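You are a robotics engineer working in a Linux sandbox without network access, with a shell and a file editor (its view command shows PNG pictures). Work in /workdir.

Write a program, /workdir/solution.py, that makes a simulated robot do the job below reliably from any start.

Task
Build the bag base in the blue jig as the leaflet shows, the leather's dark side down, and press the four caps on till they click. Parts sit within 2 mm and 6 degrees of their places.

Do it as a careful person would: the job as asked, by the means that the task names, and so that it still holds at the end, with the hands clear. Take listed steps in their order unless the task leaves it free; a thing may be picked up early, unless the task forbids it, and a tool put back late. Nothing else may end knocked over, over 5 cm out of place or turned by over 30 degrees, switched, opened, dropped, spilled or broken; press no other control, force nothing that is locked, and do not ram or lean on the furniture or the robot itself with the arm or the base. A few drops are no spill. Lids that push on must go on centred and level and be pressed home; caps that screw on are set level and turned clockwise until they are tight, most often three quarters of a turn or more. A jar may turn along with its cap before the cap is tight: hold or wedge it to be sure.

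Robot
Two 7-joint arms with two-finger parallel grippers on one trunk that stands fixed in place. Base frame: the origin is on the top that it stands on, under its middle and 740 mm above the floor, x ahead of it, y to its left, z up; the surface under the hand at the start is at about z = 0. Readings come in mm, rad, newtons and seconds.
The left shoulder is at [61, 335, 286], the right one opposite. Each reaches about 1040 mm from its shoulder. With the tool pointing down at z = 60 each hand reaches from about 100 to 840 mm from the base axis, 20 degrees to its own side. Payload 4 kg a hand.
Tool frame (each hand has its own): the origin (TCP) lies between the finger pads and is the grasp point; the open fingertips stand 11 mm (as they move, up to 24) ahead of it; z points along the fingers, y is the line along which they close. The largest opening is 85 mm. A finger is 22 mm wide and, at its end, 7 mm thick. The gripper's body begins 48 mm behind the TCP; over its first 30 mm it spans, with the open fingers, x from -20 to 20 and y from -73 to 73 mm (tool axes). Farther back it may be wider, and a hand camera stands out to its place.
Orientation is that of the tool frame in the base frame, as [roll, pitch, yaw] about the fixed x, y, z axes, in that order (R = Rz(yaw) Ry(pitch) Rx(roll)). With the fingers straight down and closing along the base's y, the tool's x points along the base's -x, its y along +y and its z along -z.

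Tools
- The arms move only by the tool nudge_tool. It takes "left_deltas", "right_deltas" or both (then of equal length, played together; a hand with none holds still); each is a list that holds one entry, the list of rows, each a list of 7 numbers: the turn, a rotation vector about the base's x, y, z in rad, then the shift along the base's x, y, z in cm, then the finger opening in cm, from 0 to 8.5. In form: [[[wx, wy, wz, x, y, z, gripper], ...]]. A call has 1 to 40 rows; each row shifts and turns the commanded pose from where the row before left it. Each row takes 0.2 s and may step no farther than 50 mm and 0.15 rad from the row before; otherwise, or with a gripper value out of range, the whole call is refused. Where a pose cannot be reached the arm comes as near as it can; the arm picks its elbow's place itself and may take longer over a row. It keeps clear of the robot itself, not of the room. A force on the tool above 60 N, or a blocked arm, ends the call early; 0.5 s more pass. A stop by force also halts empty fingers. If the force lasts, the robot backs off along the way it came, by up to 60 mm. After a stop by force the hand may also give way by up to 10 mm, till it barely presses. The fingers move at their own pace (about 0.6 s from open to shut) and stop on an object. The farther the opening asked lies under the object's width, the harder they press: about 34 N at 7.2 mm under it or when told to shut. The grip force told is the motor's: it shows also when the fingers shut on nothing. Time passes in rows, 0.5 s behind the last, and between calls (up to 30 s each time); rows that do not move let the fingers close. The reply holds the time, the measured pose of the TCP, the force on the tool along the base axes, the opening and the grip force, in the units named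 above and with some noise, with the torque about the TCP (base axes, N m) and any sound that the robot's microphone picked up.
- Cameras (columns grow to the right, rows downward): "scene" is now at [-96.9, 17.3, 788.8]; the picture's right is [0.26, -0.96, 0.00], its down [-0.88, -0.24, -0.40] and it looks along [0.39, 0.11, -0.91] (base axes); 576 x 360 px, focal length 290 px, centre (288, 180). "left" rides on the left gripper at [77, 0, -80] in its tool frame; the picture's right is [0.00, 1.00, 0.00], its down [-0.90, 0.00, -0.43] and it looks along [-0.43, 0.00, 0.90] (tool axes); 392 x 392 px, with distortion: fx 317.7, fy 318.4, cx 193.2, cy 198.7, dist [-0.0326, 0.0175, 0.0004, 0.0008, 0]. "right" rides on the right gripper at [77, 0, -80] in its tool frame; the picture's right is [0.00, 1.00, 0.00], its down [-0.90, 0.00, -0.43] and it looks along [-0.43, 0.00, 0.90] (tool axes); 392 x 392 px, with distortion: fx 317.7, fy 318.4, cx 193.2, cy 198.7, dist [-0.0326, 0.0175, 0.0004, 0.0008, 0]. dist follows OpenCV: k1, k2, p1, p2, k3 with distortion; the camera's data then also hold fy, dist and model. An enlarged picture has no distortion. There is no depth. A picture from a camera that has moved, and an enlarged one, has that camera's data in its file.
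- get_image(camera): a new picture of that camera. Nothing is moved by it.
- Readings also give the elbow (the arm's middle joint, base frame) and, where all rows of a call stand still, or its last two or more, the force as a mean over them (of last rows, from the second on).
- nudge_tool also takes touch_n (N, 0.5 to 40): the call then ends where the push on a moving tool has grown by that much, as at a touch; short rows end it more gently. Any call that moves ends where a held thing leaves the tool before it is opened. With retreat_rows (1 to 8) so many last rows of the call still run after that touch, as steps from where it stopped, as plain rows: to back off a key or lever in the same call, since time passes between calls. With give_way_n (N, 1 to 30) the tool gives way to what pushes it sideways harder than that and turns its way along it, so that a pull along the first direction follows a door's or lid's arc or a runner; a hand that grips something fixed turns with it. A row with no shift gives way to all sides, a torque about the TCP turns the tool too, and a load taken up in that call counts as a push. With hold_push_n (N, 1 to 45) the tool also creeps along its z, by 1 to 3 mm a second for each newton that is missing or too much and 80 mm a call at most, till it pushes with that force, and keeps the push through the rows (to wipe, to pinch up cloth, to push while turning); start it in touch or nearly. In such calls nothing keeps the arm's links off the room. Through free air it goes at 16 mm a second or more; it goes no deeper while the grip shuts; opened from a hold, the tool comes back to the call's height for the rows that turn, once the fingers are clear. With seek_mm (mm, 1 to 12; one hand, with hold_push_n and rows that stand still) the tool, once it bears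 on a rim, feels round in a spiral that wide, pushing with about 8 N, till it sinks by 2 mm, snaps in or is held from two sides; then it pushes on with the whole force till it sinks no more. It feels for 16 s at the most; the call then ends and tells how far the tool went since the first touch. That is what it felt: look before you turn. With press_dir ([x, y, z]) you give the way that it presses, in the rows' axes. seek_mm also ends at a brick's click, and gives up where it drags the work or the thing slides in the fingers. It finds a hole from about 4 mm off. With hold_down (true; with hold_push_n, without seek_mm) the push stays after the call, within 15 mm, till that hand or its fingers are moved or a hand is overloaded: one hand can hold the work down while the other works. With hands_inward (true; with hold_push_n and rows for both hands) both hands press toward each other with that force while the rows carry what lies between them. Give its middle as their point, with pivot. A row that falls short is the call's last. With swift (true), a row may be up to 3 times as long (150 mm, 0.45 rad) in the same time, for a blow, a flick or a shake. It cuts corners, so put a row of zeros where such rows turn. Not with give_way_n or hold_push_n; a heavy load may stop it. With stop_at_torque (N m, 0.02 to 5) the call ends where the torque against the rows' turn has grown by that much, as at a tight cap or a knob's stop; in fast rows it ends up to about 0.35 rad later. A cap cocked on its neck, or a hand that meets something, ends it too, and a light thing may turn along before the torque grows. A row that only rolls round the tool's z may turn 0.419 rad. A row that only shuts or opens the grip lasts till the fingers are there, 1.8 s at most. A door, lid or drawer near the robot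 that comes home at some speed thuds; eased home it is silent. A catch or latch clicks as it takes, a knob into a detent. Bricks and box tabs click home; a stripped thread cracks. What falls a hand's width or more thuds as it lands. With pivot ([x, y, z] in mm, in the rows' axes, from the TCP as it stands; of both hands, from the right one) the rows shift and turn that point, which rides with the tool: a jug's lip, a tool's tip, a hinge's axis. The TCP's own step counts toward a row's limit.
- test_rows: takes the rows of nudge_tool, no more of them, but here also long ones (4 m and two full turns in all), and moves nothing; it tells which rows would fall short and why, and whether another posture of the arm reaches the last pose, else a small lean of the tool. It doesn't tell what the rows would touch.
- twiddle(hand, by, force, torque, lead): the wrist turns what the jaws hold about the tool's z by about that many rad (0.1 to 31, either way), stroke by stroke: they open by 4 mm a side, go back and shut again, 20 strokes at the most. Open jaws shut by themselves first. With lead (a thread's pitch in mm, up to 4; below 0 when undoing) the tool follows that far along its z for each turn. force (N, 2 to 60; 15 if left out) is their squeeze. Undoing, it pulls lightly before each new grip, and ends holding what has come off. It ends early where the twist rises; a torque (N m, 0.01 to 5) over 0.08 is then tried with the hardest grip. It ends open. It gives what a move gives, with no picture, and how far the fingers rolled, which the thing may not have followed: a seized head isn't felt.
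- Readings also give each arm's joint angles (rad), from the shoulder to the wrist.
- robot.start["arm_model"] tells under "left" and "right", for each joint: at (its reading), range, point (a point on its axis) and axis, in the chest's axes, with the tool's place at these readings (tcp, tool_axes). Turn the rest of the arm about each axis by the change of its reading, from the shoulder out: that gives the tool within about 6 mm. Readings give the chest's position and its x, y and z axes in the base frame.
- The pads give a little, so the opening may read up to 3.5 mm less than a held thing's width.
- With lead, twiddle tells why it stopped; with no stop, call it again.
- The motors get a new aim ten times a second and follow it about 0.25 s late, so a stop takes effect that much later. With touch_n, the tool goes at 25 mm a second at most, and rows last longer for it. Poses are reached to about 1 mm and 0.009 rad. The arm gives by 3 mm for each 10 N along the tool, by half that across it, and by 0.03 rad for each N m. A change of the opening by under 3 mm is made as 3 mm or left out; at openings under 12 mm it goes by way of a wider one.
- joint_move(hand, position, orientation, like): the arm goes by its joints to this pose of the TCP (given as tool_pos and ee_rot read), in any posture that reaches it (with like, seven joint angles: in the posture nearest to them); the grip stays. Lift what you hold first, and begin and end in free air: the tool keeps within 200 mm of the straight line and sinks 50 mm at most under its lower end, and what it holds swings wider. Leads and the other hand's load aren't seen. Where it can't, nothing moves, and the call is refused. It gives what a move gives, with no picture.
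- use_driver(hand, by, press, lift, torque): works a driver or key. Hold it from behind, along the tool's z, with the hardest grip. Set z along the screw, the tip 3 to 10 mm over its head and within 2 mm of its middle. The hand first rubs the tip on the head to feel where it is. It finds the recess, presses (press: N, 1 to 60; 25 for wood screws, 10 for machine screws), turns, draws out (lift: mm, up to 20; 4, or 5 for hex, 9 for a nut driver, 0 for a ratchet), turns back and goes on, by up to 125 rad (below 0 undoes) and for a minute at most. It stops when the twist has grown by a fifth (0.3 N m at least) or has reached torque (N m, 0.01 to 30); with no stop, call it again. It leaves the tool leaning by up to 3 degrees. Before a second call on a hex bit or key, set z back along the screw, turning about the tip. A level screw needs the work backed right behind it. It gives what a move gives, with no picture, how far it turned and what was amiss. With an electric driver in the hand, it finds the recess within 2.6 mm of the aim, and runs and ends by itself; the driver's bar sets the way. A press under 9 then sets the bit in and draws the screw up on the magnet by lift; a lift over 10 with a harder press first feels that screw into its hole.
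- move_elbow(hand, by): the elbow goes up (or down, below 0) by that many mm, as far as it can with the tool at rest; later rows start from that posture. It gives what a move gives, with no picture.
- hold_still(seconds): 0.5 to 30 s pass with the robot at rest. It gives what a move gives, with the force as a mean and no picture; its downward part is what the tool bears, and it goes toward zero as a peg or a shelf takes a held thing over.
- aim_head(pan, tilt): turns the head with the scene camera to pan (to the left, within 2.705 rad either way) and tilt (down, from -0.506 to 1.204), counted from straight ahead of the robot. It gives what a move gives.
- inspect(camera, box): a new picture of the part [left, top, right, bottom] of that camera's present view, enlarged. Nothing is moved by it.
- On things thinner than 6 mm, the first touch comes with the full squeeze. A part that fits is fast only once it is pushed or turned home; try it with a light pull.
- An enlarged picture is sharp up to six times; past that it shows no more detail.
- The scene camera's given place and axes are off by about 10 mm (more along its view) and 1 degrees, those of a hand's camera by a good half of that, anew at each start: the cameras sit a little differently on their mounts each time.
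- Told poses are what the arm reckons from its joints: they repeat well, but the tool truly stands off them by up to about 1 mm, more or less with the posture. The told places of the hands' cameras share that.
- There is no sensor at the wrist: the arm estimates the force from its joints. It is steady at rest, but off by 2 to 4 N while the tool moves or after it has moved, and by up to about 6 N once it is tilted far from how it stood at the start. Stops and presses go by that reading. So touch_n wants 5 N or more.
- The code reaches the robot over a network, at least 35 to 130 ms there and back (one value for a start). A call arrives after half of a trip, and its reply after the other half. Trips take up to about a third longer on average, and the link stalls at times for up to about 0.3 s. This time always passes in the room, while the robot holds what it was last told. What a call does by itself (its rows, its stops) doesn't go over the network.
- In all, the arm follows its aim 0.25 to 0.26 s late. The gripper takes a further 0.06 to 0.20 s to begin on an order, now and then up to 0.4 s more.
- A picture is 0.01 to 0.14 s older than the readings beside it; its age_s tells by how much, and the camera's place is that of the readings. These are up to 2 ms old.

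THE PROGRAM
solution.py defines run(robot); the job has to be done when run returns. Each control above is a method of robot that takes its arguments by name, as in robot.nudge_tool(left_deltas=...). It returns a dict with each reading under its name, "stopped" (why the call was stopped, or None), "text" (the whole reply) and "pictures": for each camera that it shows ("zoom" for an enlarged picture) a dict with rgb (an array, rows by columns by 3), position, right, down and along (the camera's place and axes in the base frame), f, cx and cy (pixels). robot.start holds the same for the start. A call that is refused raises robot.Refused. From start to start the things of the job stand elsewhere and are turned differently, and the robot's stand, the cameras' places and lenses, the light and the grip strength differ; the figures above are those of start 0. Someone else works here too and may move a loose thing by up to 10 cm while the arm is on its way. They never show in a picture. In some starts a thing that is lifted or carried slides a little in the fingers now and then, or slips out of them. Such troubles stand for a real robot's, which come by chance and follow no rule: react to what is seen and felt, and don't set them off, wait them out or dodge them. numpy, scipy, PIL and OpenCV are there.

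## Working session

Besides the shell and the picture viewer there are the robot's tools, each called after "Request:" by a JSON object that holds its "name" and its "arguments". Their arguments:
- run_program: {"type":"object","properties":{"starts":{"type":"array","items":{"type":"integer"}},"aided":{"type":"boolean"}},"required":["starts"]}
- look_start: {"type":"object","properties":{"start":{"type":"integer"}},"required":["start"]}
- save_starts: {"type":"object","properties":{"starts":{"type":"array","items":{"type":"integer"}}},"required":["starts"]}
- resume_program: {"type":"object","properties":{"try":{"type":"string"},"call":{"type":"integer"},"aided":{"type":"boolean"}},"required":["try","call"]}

Start 0 reads:
t: 0.0
left_tool_pos: [446.3, 109.4, 311.8]
left_ee_rot: [3.142, 0.0, 3.14]
left_wrist_force: [0.0, 0.0, 0.0]
left_wrist_torque: [0.0, 0.0, 0.0]
left_finger_gap: 85.2
left_gripper_force: 0.1
left_joint angles: [0.147, 0.384, -0.55, 1.426, 0.201, 1.388, 2.443]
left_elbow: [213.8, 314.1, 677.1]
right_tool_pos: [490.3, -235.3, 279.3]
right_ee_rot: [-3.141, 0.002, 3.14]
right_wrist_force: [0.0, 0.0, 0.0]
right_wrist_torque: [0.0, 0.0, 0.0]
right_finger_gap: 85.2
right_gripper_force: 0.1
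right_joint angles: [-0.449, 0.555, -1.087, 1.51, 0.497, 1.375, 2.468]
right_elbow: [252.0, -431.8, 645.8]
chest position: [0.2, -0.1, 285.8]
chest axes: [[1.0, -0.0004, 0.0], [0.0004, 1.0, 0.0], [0.0, 0.0, 1.0]]
head pan, tilt: [0.267, 1.154]
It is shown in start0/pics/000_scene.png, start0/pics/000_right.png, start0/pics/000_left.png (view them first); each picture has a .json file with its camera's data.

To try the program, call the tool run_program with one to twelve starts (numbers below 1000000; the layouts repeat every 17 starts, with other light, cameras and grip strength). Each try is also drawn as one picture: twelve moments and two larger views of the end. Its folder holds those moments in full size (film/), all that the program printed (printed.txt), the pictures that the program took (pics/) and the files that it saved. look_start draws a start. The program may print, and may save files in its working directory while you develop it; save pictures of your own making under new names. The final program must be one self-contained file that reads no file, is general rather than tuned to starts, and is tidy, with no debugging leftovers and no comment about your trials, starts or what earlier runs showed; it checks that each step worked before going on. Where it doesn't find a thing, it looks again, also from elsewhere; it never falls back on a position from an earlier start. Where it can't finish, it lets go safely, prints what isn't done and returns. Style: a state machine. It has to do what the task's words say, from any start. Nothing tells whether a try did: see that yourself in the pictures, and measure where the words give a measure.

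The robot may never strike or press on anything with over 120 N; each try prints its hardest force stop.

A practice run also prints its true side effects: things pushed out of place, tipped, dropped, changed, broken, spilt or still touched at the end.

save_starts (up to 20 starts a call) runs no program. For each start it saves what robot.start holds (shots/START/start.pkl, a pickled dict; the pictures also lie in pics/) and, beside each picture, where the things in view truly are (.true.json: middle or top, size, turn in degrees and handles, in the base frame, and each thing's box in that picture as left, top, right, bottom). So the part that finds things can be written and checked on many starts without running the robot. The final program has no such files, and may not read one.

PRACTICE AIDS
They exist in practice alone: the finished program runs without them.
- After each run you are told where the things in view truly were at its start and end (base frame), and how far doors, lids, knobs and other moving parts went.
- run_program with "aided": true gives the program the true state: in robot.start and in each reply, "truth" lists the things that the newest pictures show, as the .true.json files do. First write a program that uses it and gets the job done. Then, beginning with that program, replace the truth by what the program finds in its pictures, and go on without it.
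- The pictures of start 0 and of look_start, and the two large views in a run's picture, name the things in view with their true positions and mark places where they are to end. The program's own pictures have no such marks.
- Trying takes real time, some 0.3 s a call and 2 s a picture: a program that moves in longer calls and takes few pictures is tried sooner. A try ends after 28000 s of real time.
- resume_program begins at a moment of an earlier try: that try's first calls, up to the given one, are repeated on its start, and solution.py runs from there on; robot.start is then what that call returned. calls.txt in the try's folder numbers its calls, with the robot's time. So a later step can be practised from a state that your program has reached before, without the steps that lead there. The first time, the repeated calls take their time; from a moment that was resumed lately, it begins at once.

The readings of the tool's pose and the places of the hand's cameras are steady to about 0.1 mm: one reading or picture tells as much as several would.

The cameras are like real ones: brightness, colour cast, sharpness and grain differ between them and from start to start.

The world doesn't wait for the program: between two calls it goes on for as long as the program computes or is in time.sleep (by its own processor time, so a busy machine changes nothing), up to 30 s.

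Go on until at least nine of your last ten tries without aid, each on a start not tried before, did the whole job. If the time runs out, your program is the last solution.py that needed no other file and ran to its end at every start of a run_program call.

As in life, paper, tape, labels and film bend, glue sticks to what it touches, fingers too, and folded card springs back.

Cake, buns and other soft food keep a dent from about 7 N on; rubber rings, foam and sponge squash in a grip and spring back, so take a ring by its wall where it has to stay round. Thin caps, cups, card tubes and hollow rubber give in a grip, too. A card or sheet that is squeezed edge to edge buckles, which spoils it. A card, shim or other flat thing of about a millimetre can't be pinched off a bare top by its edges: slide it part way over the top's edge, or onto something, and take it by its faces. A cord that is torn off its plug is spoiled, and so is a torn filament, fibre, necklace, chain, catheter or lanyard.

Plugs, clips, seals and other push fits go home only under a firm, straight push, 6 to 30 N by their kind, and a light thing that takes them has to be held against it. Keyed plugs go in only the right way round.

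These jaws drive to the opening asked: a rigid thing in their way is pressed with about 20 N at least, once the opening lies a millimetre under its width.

```bash
cd /workdir; ls -laR . | head -50; cat start0/pics/*.json; nproc; free -g; python3 -c "import cv2, scipy, numpy; print(cv2.__version__, scipy.__version__, numpy.__version__)"
```

```text
.:
total 16
drwxr-xr-x  4 agent agent 4096 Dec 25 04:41 .
drwxr-xr-x 22 root  root  4096 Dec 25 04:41 ..
drwxr-xr-x  2 agent agent 4096 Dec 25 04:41 pics
drwxr-xr-x  3 agent agent 4096 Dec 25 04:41 start0

./pics:
total 8
drwxr-xr-x 2 agent agent 4096 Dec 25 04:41 .
drwxr-xr-x 4 agent agent 4096 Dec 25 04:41 ..

./start0:
total 12
drwxr-xr-x 3 agent agent 4096 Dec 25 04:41 .
drwxr-xr-x 4 agent agent 4096 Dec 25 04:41 ..
drwxr-xr-x 2 agent agent 4096 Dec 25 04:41 pics

./start0/pics:
total 680
drwxr-xr-x 2 agent agent   4096 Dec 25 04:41 .
drwxr-xr-x 3 agent agent   4096 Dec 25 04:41 ..
-rw-r--r-- 1 agent agent    270 Jan  1  1970 000_left.json
-rw-r--r-- 1 agent agent 159765 Jan  1  1970 000_left.png
-rw-r--r-- 1 agent agent    272 Jan  1  1970 000_right.json
-rw-r--r-- 1 agent agent 211312 Jan  1  1970 000_right.png
-rw-r--r-- 1 agent agent    194 Jan  1  1970 000_scene.json
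-rw-r--r-- 1 agent agent 296278 Jan  1  1970 000_scene.png
{"position": [370.5, 108.1, 391.2], "right": [0.0023, 1.0, -0.0011], "down": [0.903, -0.0015, 0.4296], "along": [0.4296, -0.0019, -0.903], "f": 317.7, "cx": 193.2, "cy": 198.7, "fy": 318.4, "dist": [-0.0326, 0.0175, 0.0004, 0.0008, 0], "model": "radial", "age_s": 0.037}{"position": [413.5, -233.1, 358.8], "right": [0.0023, 1.0, -0.0003], "down": [0.9024, -0.002, 0.4308], "along": [0.4308, -0.0012, -0.9024], "f": 317.7, "cx": 193.2, "cy": 198.7, "fy": 318.4, "dist": [-0.0326, 0.0175, 0.0004, 0.0008, 0], "model": "radial", "age_s": 0.023}{"position": [-96.9, 17.3, 788.8], "right": [0.2633, -0.9647, 0.0], "down": [-0.8822, -0.2408, -0.4047], "along": [0.3904, 0.1066, -0.9145], "f": 290.2, "cx": 288.0, "cy": 180.0, "age_s": 0.034}2
               total        used        free      shared  buff/cache   available
Mem:               3           0           3           0           0           3
Swap:              0           0           0
4.12.0 1.16.1 2.3.5
```

View /workdir/start0/pics/000_scene.png

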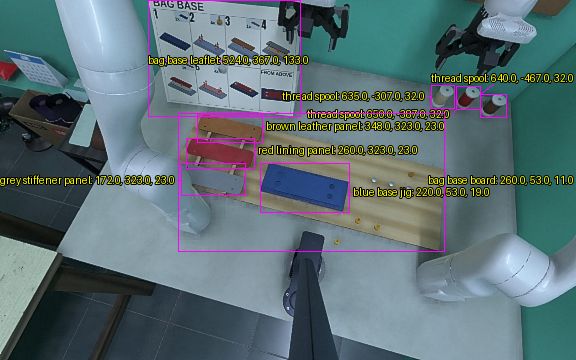

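View /workdir/start0/pics/000_right.png

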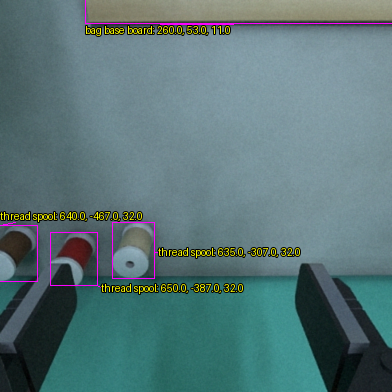

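View /workdir/start0/pics/000_left.png

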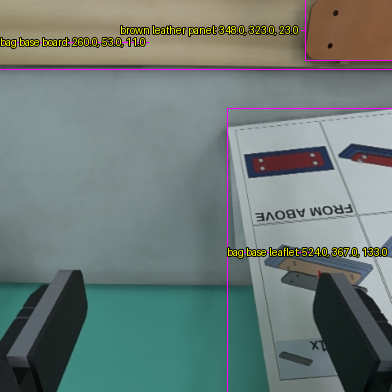

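Request:
{"name": "save_starts", "arguments": {"starts": [0,1,2,3,4,5,6,7,8,9,10,11,12,13,14,15,16]}}

```text
shots/0: start.pkl, pics/000_scene.true.json, pics/000_right.true.json, pics/000_left.true.json
shots/1: start.pkl, pics/000_scene.true.json, pics/000_right.true.json, pics/000_left.true.json
shots/2: start.pkl, pics/000_scene.true.json, pics/000_right.true.json, pics/000_left.true.json
shots/3: start.pkl, pics/000_scene.true.json, pics/000_right.true.json, pics/000_left.true.json
shots/4: start.pkl, pics/000_scene.true.json, pics/000_right.true.json, pics/000_left.true.json
shots/5: start.pkl, pics/000_scene.true.json, pics/000_right.true.json, pics/000_left.true.json
shots/6: start.pkl, pics/000_scene.true.json, pics/000_right.true.json, pics/000_left.true.json
shots/7: start.pkl, pics/000_scene.true.json, pics/000_right.true.json, pics/000_left.true.json
shots/8: start.pkl, pics/000_scene.true.json, pics/000_right.true.json, pics/000_left.true.json
shots/9: start.pkl, pics/000_scene.true.json, pics/000_right.true.json, pics/000_left.true.json
shots/10: start.pkl, pics/000_scene.true.json, pics/000_right.true.json, pics/000_left.true.json
shots/11: start.pkl, pics/000_scene.true.json, pics/000_right.true.json, pics/000_left.true.json
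shots/12: start.pkl, pics/000_scene.true.json, pics/000_right.true.json, pics/000_left.true.json
shots/13: start.pkl, pics/000_scene.true.json, pics/000_right.true.json, pics/000_left.true.json
shots/14: start.pkl, pics/000_scene.true.json, pics/000_right.true.json, pics/000_left.true.json
shots/15: start.pkl, pics/000_scene.true.json, pics/000_right.true.json, pics/000_left.true.json
shots/16: start.pkl, pics/000_scene.true.json, pics/000_right.true.json, pics/000_left.true.json
```

Request:
{"name": "look_start", "arguments": {"start": 1}}

```text
t: 0.0
left_tool_pos: [542.6, 35.2, 295.1]
left_ee_rot: [-3.142, 0.0, -3.141]
left_wrist_force: [0.0, 0.0, 0.0]
left_wrist_torque: [0.0, 0.0, 0.0]
left_finger_gap: 85.3
left_gripper_force: 0.0
left_joint angles: [0.391, 0.667, -0.344, 0.981, 0.209, 1.524, 2.466]
left_elbow: [301.1, 237.0, 618.1]
right_tool_pos: [412.4, -355.2, 322.2]
right_ee_rot: [3.142, 0.002, -3.142]
right_wrist_force: [0.0, 0.0, 0.0]
right_wrist_torque: [0.0, 0.0, 0.0]
right_finger_gap: 85.3
right_gripper_force: 0.0
right_joint angles: [2.0, -0.691, 1.318, 1.719, 0.668, 1.614, 2.423]
right_elbow: [179.1, -566.1, 614.0]
chest position: [-0.1, -0.1, 285.8]
chest axes: [[1.0, -0.0004, 0.0], [0.0004, 1.0, 0.0], [0.0, 0.0, 1.0]]
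head pan, tilt: [-0.054, 1.121]
pictures: runs/002_start1/pics/000_scene.png, runs/002_start1/pics/000_right.png, runs/002_start1/pics/000_left.png
```

```bash
cd /workdir; ls -R shots/0 runs; cat shots/0/pics/000_scene.true.json; echo; cat shots/0/pics/000_left.true.json; python3 -c "
import pickle
d=pickle.load(open('shots/0/start.pkl','rb'))
for k,v in d.items():
    if k=='pictures':
        for c,p in v.items(): print(c,{a:(b if a!='rgb' else b.shape) for a,b in p.items()})
    else: print(k,v)
"
```

```text
runs:
002_start1

runs/002_start1:
pics

runs/002_start1/pics:
000_left.json
000_left.png
000_right.json
000_right.png
000_scene.json
000_scene.png

shots/0:
pics
start.pkl

shots/0/pics:
000_left.json
000_left.png
000_left.true.json
000_right.json
000_right.png
000_right.true.json
000_scene.json
000_scene.png
000_scene.true.json
{"time_s": 0.0, "things": [{"name": "brown leather panel", "centre": [348.0, 323.0, 23.0], "size": [200.0, 56.0, 4.0], "yaw": -90.0, "tilt": 0, "foot_top_z": [21.0, 25.0], "box": [197, 114, 262, 142]}, {"name": "grey stiffener panel", "centre": [172.0, 323.0, 23.0], "size": [200.0, 56.0, 3.0], "yaw": -90.0, "tilt": 0, "foot_top_z": [21.0, 24.0], "box": [181, 163, 245, 195]}, {"name": "red lining panel", "centre": [260.0, 323.0, 23.0], "size": [200.0, 56.0, 3.0], "yaw": -90.0, "tilt": 0, "foot_top_z": [21.0, 24.0], "box": [186, 138, 254, 168]}, {"name": "thread spool", "centre": [635.0, -307.0, 32.0], "size": [42.0, 42.0, 64.0], "yaw": -90.0, "tilt": 0, "foot_top_z": [0.0, 65.0], "box": [431, 85, 454, 108]}, {"name": "thread spool", "centre": [650.0, -387.0, 32.0], "size": [42.0, 42.0, 64.0], "yaw": -90.0, "tilt": 0, "foot_top_z": [0.0, 65.0], "box": [456, 86, 480, 109]}, {"name": "bag base leaflet", "centre": [524.0, 367.0, 133.0], "size":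 [420.0, 193.0, 265.0], "yaw": -83.0, "tilt": 0, "foot_top_z": [0.0, 265.0], "box": [148, 0, 300, 116]}, {"name": "bag base board", "centre": [260.0, 53.0, 11.0], "size": [780.0, 250.0, 21.0], "yaw": -90.0, "tilt": 0, "foot_top_z": [0.0, 21.0], "box": [178, 113, 444, 251]}, {"name": "thread spool", "centre": [640.0, -467.0, 32.0], "size": [42.0, 42.0, 64.0], "yaw": -90.0, "tilt": 0, "foot_top_z": [0.0, 65.0], "box": [480, 94, 506, 117]}, {"name": "blue base jig", "centre": [220.0, 53.0, 19.0], "size": [240.0, 90.0, 19.0], "yaw": -90.0, "tilt": 0, "foot_top_z": [9.0, 28.0], "box": [260, 163, 349, 212]}]}
{"time_s": 0.0, "things": [{"name": "brown leather panel", "centre": [348.0, 323.0, 23.0], "size": [200.0, 56.0, 4.0], "yaw": -90.0, "tilt": 0, "foot_top_z": [21.0, 25.0], "box": [305, -1, 393, 60]}, {"name": "grey stiffener panel", "centre": [172.0, 323.0, 23.0], "size": [200.0, 56.0, 3.0], "yaw": -90.0, "tilt": 0, "foot_top_z": [21.0, 24.0]}, {"name": "red lining panel", "centre": [260.0, 323.0, 23.0], "size": [200.0, 56.0, 3.0], "yaw": -90.0, "tilt": 0, "foot_top_z": [21.0, 24.0]}, {"name": "thread spool", "centre": [635.0, -307.0, 32.0], "size": [42.0, 42.0, 64.0], "yaw": -90.0, "tilt": 0, "foot_top_z": [0.0, 65.0]}, {"name": "thread spool", "centre": [650.0, -387.0, 32.0], "size": [42.0, 42.0, 64.0], "yaw": -90.0, "tilt": 0, "foot_top_z": [0.0, 65.0]}, {"name": "bag base leaflet", "centre": [524.0, 367.0, 133.0], "size": [420.0, 193.0, 265.0], "yaw": -83.0, "tilt": 0, "foot_top_z": [0.0, 265.0], "box": [227, 108, 393, 399]}, {"name": "bag base board", "centre": [260.0, 53.0, 11.0], "size": [780.0, 250.0, 21.0], "yaw": -90.0, "tilt": 0, "foot_top_z": [0.0, 21.0], "box": [-6, -1, 393, 69]}, {"name": "thread spool", "centre": [640.0, -467.0, 32.0], "size": [42.0, 42.0,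 64.0], "yaw": -90.0, "tilt": 0, "foot_top_z": [0.0, 65.0]}, {"name": "blue base jig", "centre": [220.0, 53.0, 19.0], "size": [240.0, 90.0, 19.0], "yaw": -90.0, "tilt": 0, "foot_top_z": [9.0, 28.0]}]}stopped None
text t: 0.0
left_tool_pos: [446.3, 109.4, 311.8]
left_ee_rot: [3.142, 0.0, 3.14]
left_wrist_force: [0.0, 0.0, 0.0]
left_wrist_torque: [0.0, 0.0, 0.0]
left_finger_gap: 85.2
left_gripper_force: 0.1
left_joint angles: [0.147, 0.384, -0.55, 1.426, 0.201, 1.388, 2.443]
left_elbow: [213.8, 314.1, 677.1]
right_tool_pos: [490.3, -235.3, 279.3]
right_ee_rot: [-3.141, 0.002, 3.14]
right_wrist_force: [0.0, 0.0, 0.0]
right_wrist_torque: [0.0, 0.0, 0.0]
right_finger_gap: 85.2
right_gripper_force: 0.1
right_joint angles: [-0.449, 0.555, -1.087, 1.51, 0.497, 1.375, 2.468]
right_elbow: [252.0, -431.8, 645.8]
chest position: [0.2, -0.1, 285.8]
chest axes: [[1.0, -0.0004, 0.0], [0.0004, 1.0, 0.0], [0.0, 0.0, 1.0]]
head pan, tilt: [0.267, 1.154]
t 0.0
left_tool_pos [446.3, 109.4, 311.8]
left_ee_rot [3.142, 0.0, 3.14]
left_wrist_force [0.0, 0.0, 0.0]
left_wrist_torque [0.0, 0.0, 0.0]
left_finger_gap 85.2
left_gripper_force 0.1
left_joint angles [0.147, 0.384, -0.55, 1.426, 0.201, 1.388, 2.443]
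left_elbow [213.8, 314.1, 677.1]
right_tool_pos [490.3, -235.3, 279.3]
right_ee_rot [-3.141, 0.002, 3.14]
right_wrist_force [0.0, 0.0, 0.0]
right_wrist_torque [0.0, 0.0, 0.0]
right_finger_gap 85.2
right_gripper_force 0.1
right_joint angles [-0.449, 0.555, -1.087, 1.51, 0.497, 1.375, 2.468]
right_elbow [252.0, -431.8, 645.8]
chest position [0.2, -0.1, 285.8]
chest axes [[1.0, -0.0004, 0.0], [0.0004, 1.0, 0.0], [0.0, 0.0, 1.0]]
head pan, tilt [0.267, 1.154]
scene {'position': array([-96.9,  17.3, 788.8]), 'right': array([ 0.2633, -0.9647,  0.    ]), 'down': array([-0.8822, -0.2408, -0.4047]), 'along': array([ 0.3904,  0.1066, -0.9145]), 'f': 290.2, 'cx': 288.0, 'cy': 180.0, 'age_s': 0.034, 'rgb': (360, 576, 3)}
right {'position': array([ 413.5, -233.1,  358.8]), 'right': array([ 2.3e-03,  1.0e+00, -3.0e-04]), 'down': array([ 0.9024, -0.002 ,  0.4308]), 'along': array([ 0.4308, -0.0012, -0.9024]), 'f': 317.7, 'cx': 193.2, 'cy': 198.7, 'fy': 318.4, 'dist': array([-0.0326,  0.0175,  0.0004,  0.0008,  0.    ]), 'model': 'radial', 'age_s': 0.023, 'rgb': (392, 392, 3)}
left {'position': array([370.5, 108.1, 391.2]), 'right': array([ 0.0023,  1.    , -0.0011]), 'down': array([ 0.903 , -0.0015,  0.4296]), 'along': array([ 0.4296, -0.0019, -0.903 ]), 'f': 317.7, 'cx': 193.2, 'cy': 198.7, 'fy': 318.4, 'dist': array([-0.0326,  0.0175,  0.0004,  0.0008,  0.    ]), 'model': 'radial', 'age_s': 0.037, 'rgb': (392, 392, 3)}
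arm_model {'left': {'at': [0.14591, 0.3838, -0.54908, 1.42593, 0.20001, 1.38684, 2.44416], 'range': [[-3.05433, 3.05433], [-2.19911, 2.19911], [-3.05433, 3.05433], [0.03491, 2.53073], [-3.05433, 3.05433], [-2.04204, 2.04204], [-3.05433, 3.05433]], 'point': [[60.0, 330.0, -128.3], [60.8, 335.3, 0.0], [139.6, 330.2, 195.1], [213.7, 313.8, 391.4], [366.8, 177.0, 354.7], [446.4, 109.9, 335.4], [446.4, 109.7, 167.9]], 'axis': [[0.0, 0.0, -1.0], [0.1453, 0.9894, 0.0], [0.3704, -0.0544, 0.9273], [0.6028, 0.7736, -0.1954], [0.7528, -0.6326, -0.1822], [0.6433, 0.7656, 0.0], [0.0005, -0.0004, -1.0]], 'slides': [False, False, False, False, False, False, False], 'tcp': [446.4, 109.6, 25.9], 'tool_axes': [[-1.0, 0.0014, -0.0005], [0.0014, 1.0, -0.0004], [0.0005, -0.0004, -1.0]]}, 'right': {'at': [-0.44907, 0.55536, -1.08717, 1.50954, 0.49672, 1.37567, 2.46842], 'range': [[-3.05433, 3.05433], [-2.19911, 2.19911], [-3.05433, 3.05433], [0.03491, 2.53073], [-3.05433, 3.05433], [-2.04204, 2.04204], [-3.05433, 3.05433]], 'point': [[60.0, -330.0, -128.3], [57.7, -334.8, 0.0], [154.8, -388.7, 178.8], [251.7, -432.1, 360.5], [408.7, -300.1, 323.4], [490.0, -235.2, 302.9], [490.1, -235.1, 135.5]], 'axis': [[0.0, 0.0, 1.0], [0.4341, 0.9009, 0.0], [-0.475, 0.2289, -0.8497], [-0.4758, 0.7455, 0.4668], [-0.768, -0.6108, 0.1927], [-0.6226, 0.7825, -0.0009], [-0.0016, -0.0001, 1.0]], 'slides': [False, False, False, False, False, False, False], 'tcp': [490.4, -235.1, -6.6], 'tool_axes': [[-1.0, 0.0011, -0.0016], [0.0011, 1.0, 0.0001], [0.0016, 0.0001, -1.0]]}}
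```

View /workdir/runs/002_start1/pics/000_scene.png

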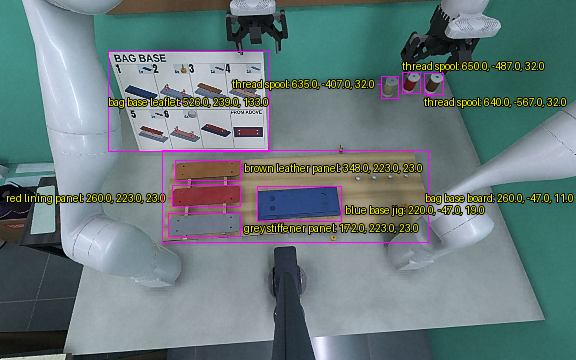

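```bash
cd /workdir; python3 -c "
import json,pickle
for s in range(17):
    t=json.load(open(f'shots/{s}/pics/000_scene.true.json'))
    d=pickle.load(open(f'shots/{s}/start.pkl','rb'))
    print(s, d['left_tool_pos'], d['right_tool_pos'], d['head pan, tilt'], d['pictures']['scene']['position'], d['pictures']['scene']['f'], d['pictures']['left']['f'], d['chest position'])
    for th in sorted(t['things'],key=lambda a:a['name']):
        if 'spool' in th['name']: continue
        print('    ',th['name'],th['centre'],th['size'],th['yaw'],th['tilt'],th['foot_top_z'])
"
python3 -c "
from PIL import Image
W=Image.new('RGB',(576*3,360*3))
for k in range(2):
  W=Image.new('RGB',(576*3,360*3))
  for i in range(9):
    s=k*9+i
    if s<17: W.paste(Image.open(f'/workdir/shots/{s}/pics/000_scene.png'),((i%3)*576,(i//3)*360))
  W.save(f'/tmp/m{k}.png')
"
```

```text
0 [446.3, 109.4, 311.8] [490.3, -235.3, 279.3] [0.267, 1.154] [-96.9  17.3 788.8] 290.2 317.7 [0.2, -0.1, 285.8]
     bag base board [260.0, 53.0, 11.0] [780.0, 250.0, 21.0] -90.0 0 [0.0, 21.0]
     bag base leaflet [524.0, 367.0, 133.0] [420.0, 193.0, 265.0] -83.0 0 [0.0, 265.0]
     blue base jig [220.0, 53.0, 19.0] [240.0, 90.0, 19.0] -90.0 0 [9.0, 28.0]
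     brown leather panel [348.0, 323.0, 23.0] [200.0, 56.0, 4.0] -90.0 0 [21.0, 25.0]
     grey stiffener panel [172.0, 323.0, 23.0] [200.0, 56.0, 3.0] -90.0 0 [21.0, 24.0]
     red lining panel [260.0, 323.0, 23.0] [200.0, 56.0, 3.0] -90.0 0 [21.0, 24.0]
1 [542.6, 35.2, 295.1] [412.4, -355.2, 322.2] [-0.054, 1.121] [-89.8  -3.7 787. ] 290.3 317.7 [-0.1, -0.1, 285.8]
     bag base board [260.0, -47.0, 11.0] [780.0, 250.0, 21.0] -90.0 0 [0.0, 21.0]
     bag base leaflet [526.0, 239.0, 133.0] [420.0, 193.0, 265.0] -93.0 0 [0.0, 265.0]
     blue base jig [220.0, -47.0, 19.0] [240.0, 90.0, 19.0] -90.0 0 [9.0, 28.0]
     brass bag foot [408.0, -203.0, 7.0] [15.0, 15.0, 24.0] -91.0 90 [-3.0, 18.0]
     brown leather panel [348.0, 223.0, 23.0] [200.0, 56.0, 4.0] -90.0 0 [21.0, 25.0]
     grey stiffener panel [172.0, 223.0, 23.0] [200.0, 56.0, 3.0] -90.0 0 [21.0, 24.0]
     red lining panel [260.0, 223.0, 23.0] [200.0, 56.0, 3.0] -90.0 0 [21.0, 24.0]
     silver rivet cap [290.0, -237.0, 19.0] [15.0, 15.0, 8.0] -90.0 0 [15.0, 24.0]
     silver rivet cap [290.0, -287.0, 19.0] [15.0, 15.0, 8.0] -90.0 0 [15.0, 24.0]
     silver rivet cap [290.0, -337.0, 19.0] [15.0, 15.0, 8.0] -90.0 0 [15.0, 24.0]
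     silver rivet cap [290.0, -387.0, 19.0] [15.0, 15.0, 8.0] -90.0 0 [15.0, 24.0]
2 [451.9, 84.7, 303.9] [461.0, -381.2, 329.1] [0.239, 1.136] [-95.   15.8 790.1] 289.4 317.7 [-0.0, 0.0, 286.0]
     bag base board [260.0, 3.0, 11.0] [780.0, 250.0, 21.0] -90.0 0 [0.0, 21.0]
     bag base leaflet [572.0, 265.0, 133.0] [420.0, 193.0, 265.0] -91.0 0 [0.0, 265.0]
     blue base jig [220.0, 3.0, 19.0] [240.0, 90.0, 19.0] -90.0 0 [9.0, 28.0]
     brass bag foot [165.0, -238.0, 21.0] [15.0, 15.0, 24.0] 81.0 0 [9.0, 33.0]
     brass bag foot [373.0, -256.0, 21.0] [15.0, 15.0, 24.0] -48.0 0 [9.0, 33.0]
     brown leather panel [348.0, 273.0, 23.0] [200.0, 56.0, 4.0] -90.0 0 [21.0, 25.0]
     grey stiffener panel [172.0, 273.0, 23.0] [200.0, 56.0, 3.0] -90.0 0 [21.0, 24.0]
     red lining panel [260.0, 273.0, 23.0] [200.0, 56.0, 3.0] -90.0 0 [21.0, 24.0]
     silver rivet cap [290.0, -337.0, 19.0] [15.0, 15.0, 8.0] -90.0 0 [15.0, 24.0]
3 [416.7, 193.9, 284.6] [423.2, -181.1, 319.5] [-0.002, 1.161] [-95.2   0.  788.4] 230.0 317.7 [0.0, -0.1, 285.8]
     bag base board [260.0, 53.0, 11.0] [780.0, 250.0, 21.0] -90.0 0 [0.0, 21.0]
     bag base leaflet [553.0, 330.0, 133.0] [420.0, 193.0, 265.0] -94.0 0 [0.0, 265.0]
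     blue base jig [220.0, 53.0, 19.0] [240.0, 90.0, 19.0] -90.0 0 [9.0, 28.0]
     brass bag foot [410.0, -148.0, 7.0] [15.0, 15.0, 24.0] 84.0 90 [-3.0, 18.0]
     brown leather panel [348.0, 323.0, 23.0] [200.0, 56.0, 4.0] -90.0 0 [21.0, 25.0]
     grey stiffener panel [172.0, 323.0, 23.0] [200.0, 56.0, 3.0] -90.0 0 [21.0, 24.0]
     red lining panel [260.0, 323.0, 23.0] [200.0, 56.0, 3.0] -90.0 0 [21.0, 24.0]
4 [434.7, 150.4, 258.0] [466.0, -279.7, 271.0] [0.271, 1.168] [-98.   17.3 788. ] 286.4 317.7 [-0.0, 0.2, 286.0]
     bag base board [260.0, 53.0, 11.0] [780.0, 250.0, 21.0] -90.0 0 [0.0, 21.0]
     bag base leaflet [501.0, 340.0, 133.0] [420.0, 193.0, 265.0] -90.0 0 [0.0, 265.0]
     blue base jig [220.0, 53.0, 19.0] [240.0, 90.0, 19.0] -90.0 0 [9.0, 28.0]
     brown leather panel [348.0, 323.0, 23.0] [200.0, 56.0, 4.0] -90.0 0 [21.0, 25.0]
     grey stiffener panel [172.0, 323.0, 23.0] [200.0, 56.0, 3.0] -90.0 0 [21.0, 24.0]
     red lining panel [260.0, 323.0, 23.0] [200.0, 56.0, 3.0] -90.0 0 [21.0, 24.0]
5 [453.7, 76.8, 347.2] [371.3, -271.5, 345.1] [-0.234, 1.134] [-94.9 -15.4 790. ] 274.5 317.7 [0.1, 0.1, 285.9]
     bag base board [260.0, -47.0, 11.0] [780.0, 250.0, 21.0] -90.0 0 [0.0, 21.0]
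     bag base leaflet [530.0, 247.0, 133.0] [420.0, 193.0, 265.0] -94.0 0 [0.0, 265.0]
     blue base jig [220.0, -47.0, 19.0] [240.0, 90.0, 19.0] -90.0 0 [9.0, 28.0]
     brown leather panel [348.0, 223.0, 23.0] [200.0, 56.0, 4.0] -90.0 0 [21.0, 25.0]
     grey stiffener panel [172.0, 223.0, 23.0] [200.0, 56.0, 3.0] -90.0 0 [21.0, 24.0]
     red lining panel [260.0, 223.0, 23.0] [200.0, 56.0, 3.0] -90.0 0 [21.0, 24.0]
     silver rivet cap [290.0, -237.0, 19.0] [15.0, 15.0, 8.0] -90.0 0 [15.0, 24.0]
     silver rivet cap [290.0, -287.0, 19.0] [15.0, 15.0, 8.0] -90.0 0 [15.0, 24.0]
     silver rivet cap [290.0, -337.0, 19.0] [15.0, 15.0, 8.0] -90.0 0 [15.0, 24.0]
     silver rivet cap [290.0, -387.0, 19.0] [15.0, 15.0, 8.0] -90.0 0 [15.0, 24.0]
6 [369.9, 71.6, 336.6] [390.3, -243.2, 319.7] [0.059, 1.185] [-97.4   3.7 786.8] 257.3 317.7 [-0.2, 0.1, 285.8]
     bag base board [260.0, 53.0, 11.0] [780.0, 250.0, 21.0] -90.0 0 [0.0, 21.0]
     blue base jig [220.0, 53.0, 19.0] [240.0, 90.0, 19.0] -90.0 0 [9.0, 28.0]
     brass bag foot [383.0, -270.0, 21.0] [15.0, 15.0, 24.0] 147.0 0 [9.0, 33.0]
     brown leather panel [348.0, 323.0, 23.0] [200.0, 56.0, 4.0] -90.0 0 [21.0, 25.0]
     grey stiffener panel [172.0, 323.0, 23.0] [200.0, 56.0, 3.0] -90.0 0 [21.0, 24.0]
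     red lining panel [260.0, 323.0, 23.0] [200.0, 56.0, 3.0] -90.0 0 [21.0, 24.0]
     silver rivet cap [290.0, -137.0, 19.0] [15.0, 15.0, 8.0] -90.0 0 [15.0, 24.0]
     silver rivet cap [290.0, -187.0, 19.0] [15.0, 15.0, 8.0] -90.0 0 [15.0, 24.0]
     silver rivet cap [290.0, -237.0, 19.0] [15.0, 15.0, 8.0] -90.0 0 [15.0, 24.0]
     silver rivet cap [290.0, -287.0, 19.0] [15.0, 15.0, 8.0] -90.0 0 [15.0, 24.0]
7 [445.5, 112.7, 270.4] [391.0, -242.2, 324.3] [0.417, 1.201] [-103.9   24.8  785.9] 265.6 317.7 [-0.0, -0.1, 285.8]
     bag base board [260.0, 53.0, 11.0] [780.0, 250.0, 21.0] -90.0 0 [0.0, 21.0]
     bag base leaflet [548.0, 383.0, 133.0] [420.0, 193.0, 265.0] -99.0 0 [0.0, 265.0]
     blue base jig [220.0, 53.0, 19.0] [240.0, 90.0, 19.0] -90.0 0 [9.0, 28.0]
     brass bag foot [375.0, -212.0, 21.0] [15.0, 15.0, 24.0] -57.0 0 [9.0, 33.0]
     brown leather panel [348.0, 323.0, 23.0] [200.0, 56.0, 4.0] -90.0 0 [21.0, 25.0]
     grey stiffener panel [172.0, 323.0, 23.0] [200.0, 56.0, 3.0] -90.0 0 [21.0, 24.0]
     red lining panel [260.0, 323.0, 23.0] [200.0, 56.0, 3.0] -90.0 0 [21.0, 24.0]
     silver rivet cap [290.0, -137.0, 19.0] [15.0, 15.0, 8.0] -90.0 0 [15.0, 24.0]
     silver rivet cap [290.0, -187.0, 19.0] [15.0, 15.0, 8.0] -90.0 0 [15.0, 24.0]
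     silver rivet cap [290.0, -237.0, 19.0] [15.0, 15.0, 8.0] -90.0 0 [15.0, 24.0]
     silver rivet cap [290.0, -287.0, 19.0] [15.0, 15.0, 8.0] -90.0 0 [15.0, 24.0]
8 [459.9, -18.9, 360.9] [513.2, -453.4, 258.3] [-0.216, 1.201] [-100.1  -13.1  785.9] 274.3 317.7 [-0.2, 0.2, 285.8]
     bag base board [260.0, -47.0, 11.0] [780.0, 250.0, 21.0] -90.0 0 [0.0, 21.0]
     bag base leaflet [503.0, 305.0, 133.0] [420.0, 193.0, 265.0] -91.0 0 [0.0, 265.0]
     blue base jig [220.0, -47.0, 19.0] [240.0, 90.0, 19.0] -90.0 0 [9.0, 28.0]
     brass bag foot [345.0, -199.0, 21.0] [15.0, 15.0, 24.0] -140.0 0 [9.0, 33.0]
     brown leather panel [348.0, 223.0, 23.0] [200.0, 56.0, 4.0] -90.0 0 [21.0, 25.0]
     grey stiffener panel [172.0, 223.0, 23.0] [200.0, 56.0, 3.0] -90.0 0 [21.0, 24.0]
     red lining panel [260.0, 223.0, 23.0] [200.0, 56.0, 3.0] -90.0 0 [21.0, 24.0]
9 [459.5, 23.2, 359.4] [410.6, -473.9, 341.4] [0.206, 1.072] [-89.3  14.8 794.4] 286.4 317.7 [0.1, -0.1, 285.9]
     bag base board [260.0, -47.0, 11.0] [780.0, 250.0, 21.0] -90.0 0 [0.0, 21.0]
     bag base leaflet [552.0, 246.0, 133.0] [420.0, 193.0, 265.0] -83.0 0 [0.0, 265.0]
     blue base jig [220.0, -47.0, 19.0] [240.0, 90.0, 19.0] -90.0 0 [9.0, 28.0]
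     brass bag foot [112.0, -189.0, 7.0] [15.0, 15.0, 24.0] -89.0 90 [-1.0, 16.0]
     brass bag foot [204.0, -377.0, 21.0] [15.0, 15.0, 24.0] -49.0 0 [9.0, 33.0]
     brass bag foot [112.0, -157.0, 7.0] [15.0, 15.0, 24.0] 90.0 90 [-3.0, 18.0]
     brown leather panel [348.0, 223.0, 23.0] [200.0, 56.0, 4.0] -90.0 0 [21.0, 25.0]
     grey stiffener panel [172.0, 223.0, 23.0] [200.0, 56.0, 3.0] -90.0 0 [21.0, 24.0]
     red lining panel [260.0, 223.0, 23.0] [200.0, 56.0, 3.0] -90.0 0 [21.0, 24.0]
     silver rivet cap [290.0, -287.0, 19.0] [15.0, 15.0, 8.0] -90.0 0 [15.0, 24.0]
     silver rivet cap [290.0, -337.0, 19.0] [15.0, 15.0, 8.0] -90.0 0 [15.0, 24.0]
     silver rivet cap [290.0, -387.0, 19.0] [15.0, 15.0, 8.0] -90.0 0 [15.0, 24.0]
10 [425.6, 173.6, 341.4] [481.2, -253.1, 318.2] [0.333, 1.201] [-102.    20.1  785.9] 260.9 317.7 [0.0, 0.0, 285.8]
     bag base board [260.0, 53.0, 11.0] [780.0, 250.0, 21.0] -90.0 0 [0.0, 21.0]
     bag base leaflet [535.0, 404.0, 133.0] [420.0, 193.0, 265.0] -93.0 0 [0.0, 265.0]
     blue base jig [220.0, 53.0, 19.0] [240.0, 90.0, 19.0] -90.0 0 [9.0, 28.0]
     brown leather panel [348.0, 323.0, 23.0] [200.0, 56.0, 4.0] -90.0 0 [21.0, 25.0]
     grey stiffener panel [172.0, 323.0, 23.0] [200.0, 56.0, 3.0] -90.0 0 [21.0, 24.0]
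     red lining panel [260.0, 323.0, 23.0] [200.0, 56.0, 3.0] -90.0 0 [21.0, 24.0]
11 [447.9, 103.3, 290.9] [453.9, -298.3, 311.5] [-0.319, 1.201] [-101.7  -19.2  785.9] 229.0 317.7 [-0.1, -0.2, 285.7]
     bag base board [260.0, -47.0, 11.0] [780.0, 250.0, 21.0] -90.0 0 [0.0, 21.0]
     bag base leaflet [548.0, 323.0, 133.0] [420.0, 193.0, 265.0] -92.0 0 [0.0, 265.0]
     blue base jig [220.0, -47.0, 19.0] [240.0, 90.0, 19.0] -90.0 0 [9.0, 28.0]
     brown leather panel [348.0, 223.0, 23.0] [200.0, 56.0, 4.0] -90.0 0 [21.0, 25.0]
     grey stiffener panel [172.0, 223.0, 23.0] [200.0, 56.0, 3.0] -90.0 0 [21.0, 24.0]
     red lining panel [260.0, 223.0, 23.0] [200.0, 56.0, 3.0] -90.0 0 [21.0, 24.0]
12 [457.5, 48.6, 250.0] [507.3, -396.7, 273.5] [0.068, 1.19] [-97.9   4.2 786.4] 223.5 317.7 [-0.0, -0.1, 285.8]
     bag base board [260.0, 3.0, 11.0] [780.0, 250.0, 21.0] -90.0 0 [0.0, 21.0]
     bag base leaflet [576.0, 358.0, 133.0] [420.0, 193.0, 265.0] -89.0 0 [0.0, 265.0]
     blue base jig [220.0, 3.0, 19.0] [240.0, 90.0, 19.0] -90.0 0 [9.0, 28.0]
     brown leather panel [348.0, 273.0, 23.0] [200.0, 56.0, 4.0] -90.0 0 [21.0, 25.0]
     grey stiffener panel [172.0, 273.0, 23.0] [200.0, 56.0, 3.0] -90.0 0 [21.0, 24.0]
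     red lining panel [260.0, 273.0, 23.0] [200.0, 56.0, 3.0] -90.0 0 [21.0, 24.0]
13 [440.7, 129.0, 264.3] [487.0, -242.3, 273.2] [0.246, 1.005] [-84.9  18.8 799.4] 289.1 317.7 [0.1, 0.1, 285.8]
     bag base board [260.0, 53.0, 11.0] [780.0, 250.0, 21.0] -90.0 0 [0.0, 21.0]
     bag base leaflet [521.0, 367.0, 133.0] [420.0, 193.0, 265.0] -93.0 0 [0.0, 265.0]
     blue base jig [220.0, 53.0, 19.0] [240.0, 90.0, 19.0] -90.0 0 [9.0, 28.0]
     brass bag foot [168.0, -233.0, 21.0] [15.0, 15.0, 24.0] 121.0 0 [9.0, 33.0]
     brass bag foot [394.0, -233.0, 12.0] [15.0, 15.0, 24.0] -123.0 0 [0.0, 24.0]
     brown leather panel [348.0, 323.0, 23.0] [200.0, 56.0, 4.0] -90.0 0 [21.0, 25.0]
     grey stiffener panel [172.0, 323.0, 23.0] [200.0, 56.0, 3.0] -90.0 0 [21.0, 24.0]
     red lining panel [260.0, 323.0, 23.0] [200.0, 56.0, 3.0] -90.0 0 [21.0, 24.0]
14 [423.4, 179.1, 357.5] [433.5, -154.0, 275.7] [0.485, 1.201] [-105.7   28.7  785.9] 219.9 317.7 [-0.1, 0.2, 285.8]
     bag base board [260.0, 53.0, 11.0] [780.0, 250.0, 21.0] -90.0 0 [0.0, 21.0]
     bag base leaflet [528.0, 330.0, 133.0] [420.0, 193.0, 265.0] -85.0 0 [0.0, 265.0]
     blue base jig [220.0, 53.0, 19.0] [240.0, 90.0, 19.0] -90.0 0 [9.0, 28.0]
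     brass bag foot [361.0, -300.0, 21.0] [15.0, 15.0, 24.0] -39.0 0 [9.0, 33.0]
     brown leather panel [348.0, 323.0, 23.0] [200.0, 56.0, 4.0] -90.0 0 [21.0, 25.0]
     grey stiffener panel [172.0, 323.0, 23.0] [200.0, 56.0, 3.0] -90.0 0 [21.0, 24.0]
     red lining panel [260.0, 323.0, 23.0] [200.0, 56.0, 3.0] -90.0 0 [21.0, 24.0]
15 [499.3, 213.9, 278.2] [434.3, -151.1, 279.2] [-0.122, 1.201] [-99.1  -7.5 785.9] 246.3 317.7 [0.0, 0.1, 285.9]
     bag base board [260.0, 53.0, 11.0] [780.0, 250.0, 21.0] -90.0 0 [0.0, 21.0]
     bag base leaflet [534.0, 357.0, 133.0] [420.0, 193.0, 265.0] -90.0 0 [0.0, 265.0]
     blue base jig [220.0, 53.0, 19.0] [240.0, 90.0, 19.0] -90.0 0 [9.0, 28.0]
     brass bag foot [330.0, -183.0, 21.0] [15.0, 15.0, 24.0] -108.0 0 [9.0, 33.0]
     brown leather panel [348.0, 323.0, 23.0] [200.0, 56.0, 4.0] -90.0 0 [21.0, 25.0]
     grey stiffener panel [172.0, 323.0, 23.0] [200.0, 56.0, 3.0] -90.0 0 [21.0, 24.0]
     red lining panel [260.0, 323.0, 23.0] [200.0, 56.0, 3.0] -90.0 0 [21.0, 24.0]
16 [419.6, 188.8, 276.3] [416.2, -196.1, 331.3] [0.178, 1.201] [-99.6  10.9 785.9] 215.2 317.7 [-0.1, -0.1, 285.9]
     bag base board [260.0, 53.0, 11.0] [780.0, 250.0, 21.0] -90.0 0 [0.0, 21.0]
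     bag base leaflet [553.0, 348.0, 133.0] [420.0, 193.0, 265.0] -91.0 0 [0.0, 265.0]
     blue base jig [220.0, 53.0, 19.0] [240.0, 90.0, 19.0] -90.0 0 [9.0, 28.0]
     brass bag foot [327.0, -288.0, 21.0] [15.0, 15.0, 24.0] -117.0 0 [9.0, 33.0]
     brown leather panel [348.0, 323.0, 23.0] [200.0, 56.0, 4.0] -90.0 0 [21.0, 25.0]
     grey stiffener panel [172.0, 323.0, 23.0] [200.0, 56.0, 3.0] -90.0 0 [21.0, 24.0]
     red lining panel [260.0, 323.0, 23.0] [200.0, 56.0, 3.0] -90.0 0 [21.0, 24.0]
```

View /tmp/m0.png

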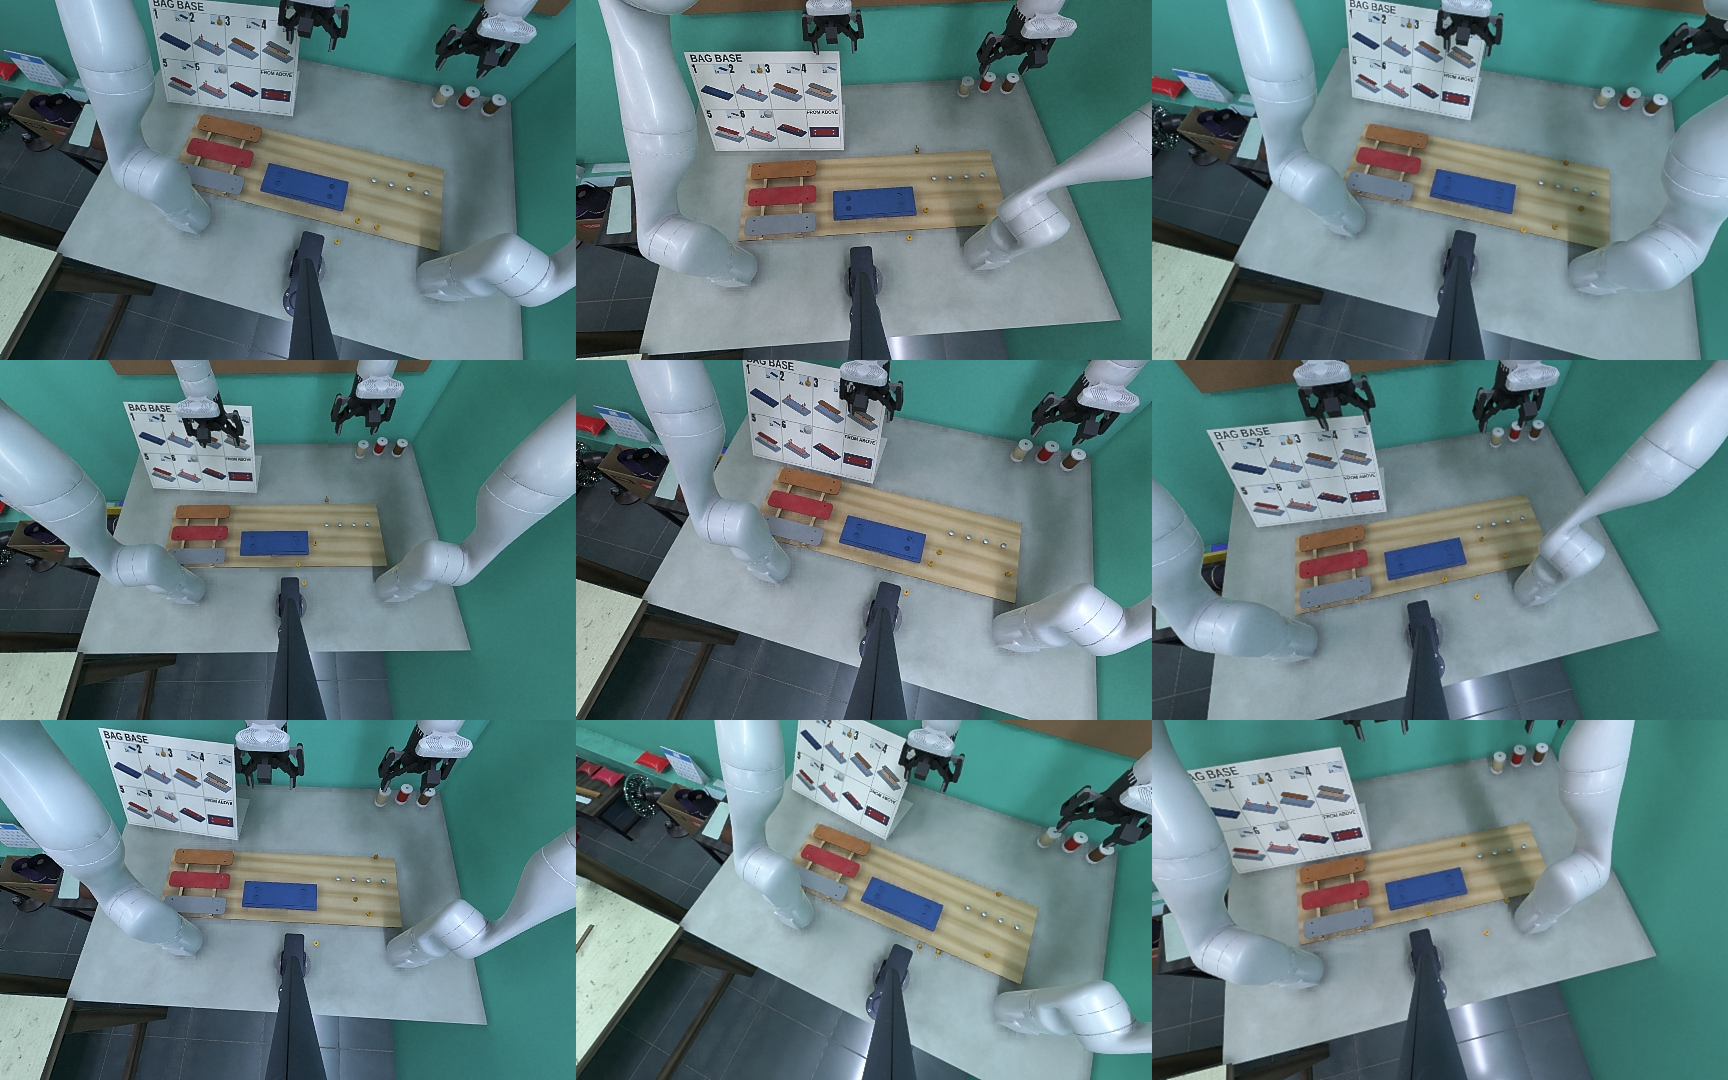

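View /tmp/m1.png

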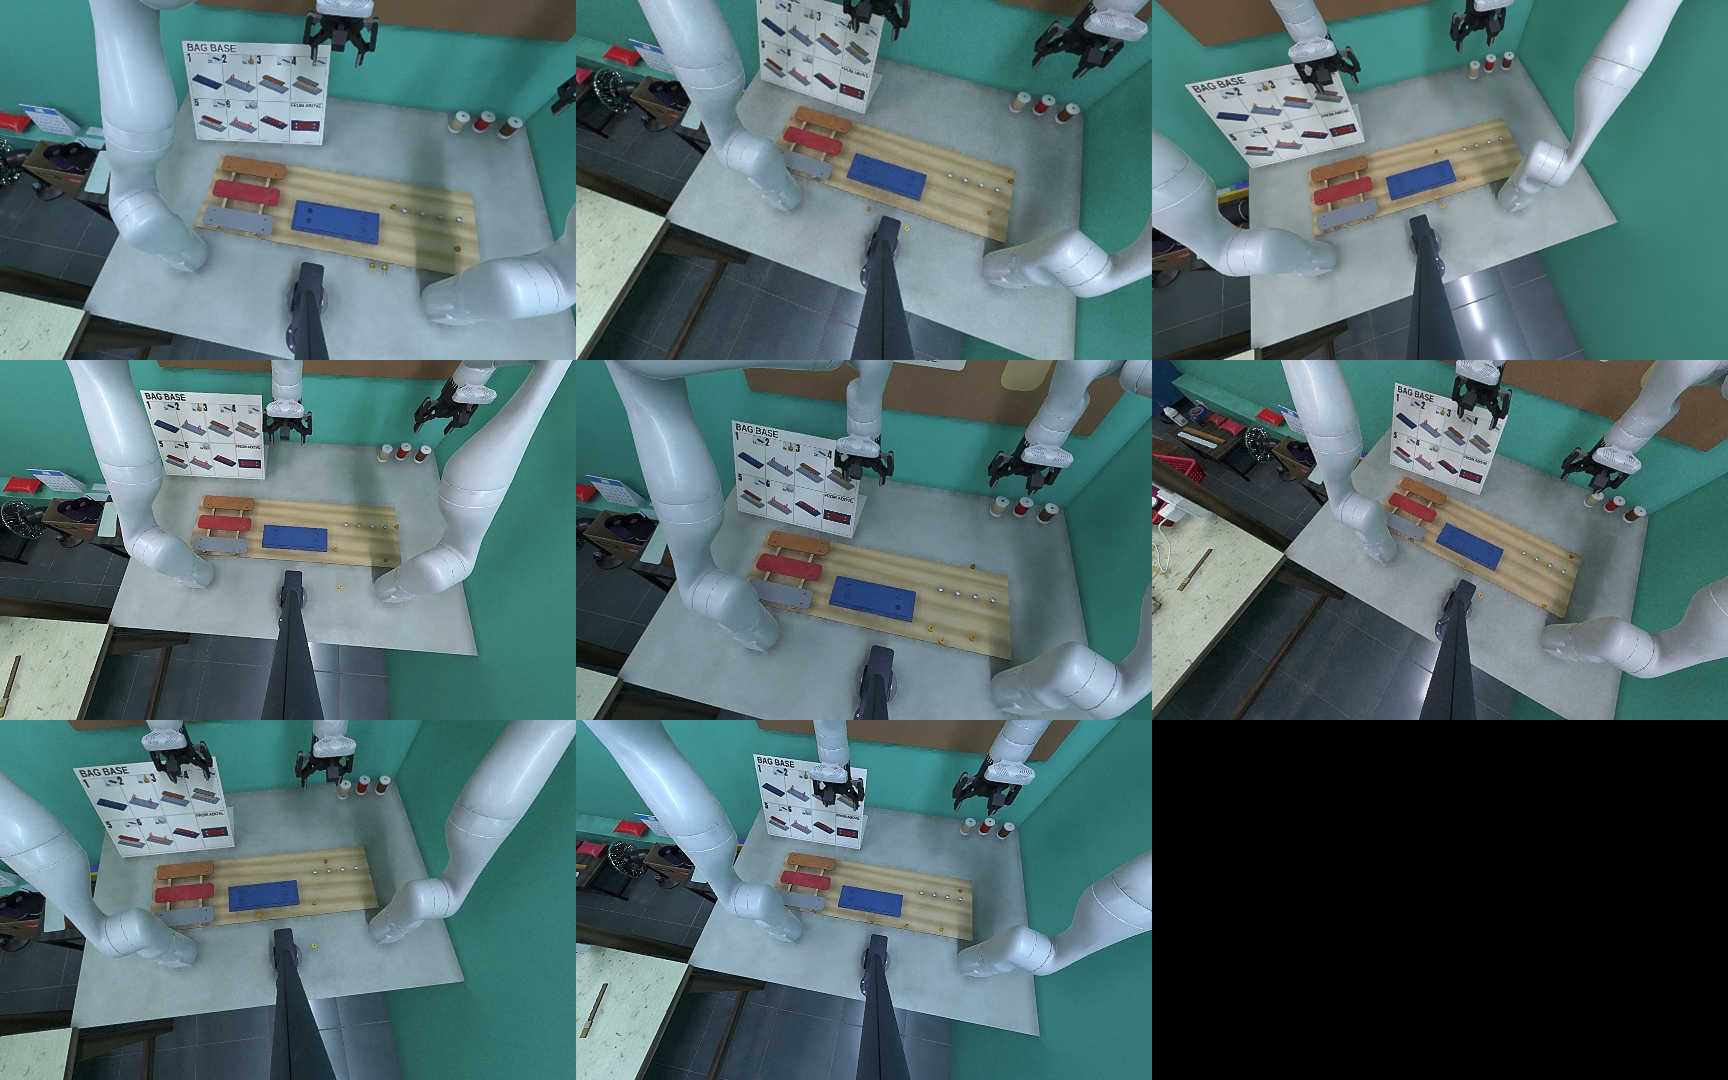

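```bash
cd /workdir; cat > solution.py <<'EOF'
import numpy as np
from PIL import Image
def run(robot):
    def z(name, cam, box):
        r = robot.inspect(camera=cam, box=box)
        p = r['pictures']['zoom']
        print(name, p['rgb'].shape, {k:v for k,v in p.items() if k!='rgb'})
        Image.fromarray(p['rgb']).save(name+'.png')
        return r
    r=z('leaf','scene',[105,45,275,155])
    print(r['text'])
    z('leaf1','scene',[105,60,195,110])
    z('leaf2','scene',[185,60,275,110])
    z('leaf3','scene',[115,103,200,153])
    z('leaf4','scene',[190,103,275,153])
    z('panels','scene',[160,150,260,245])
    z('jig','scene',[250,170,350,245])
    z('caps','scene',[330,135,430,245])
    print(robot.start.keys())
    print(r.get('truth'))
    print(dir(robot))
EOF
```

```text
(no output)
```

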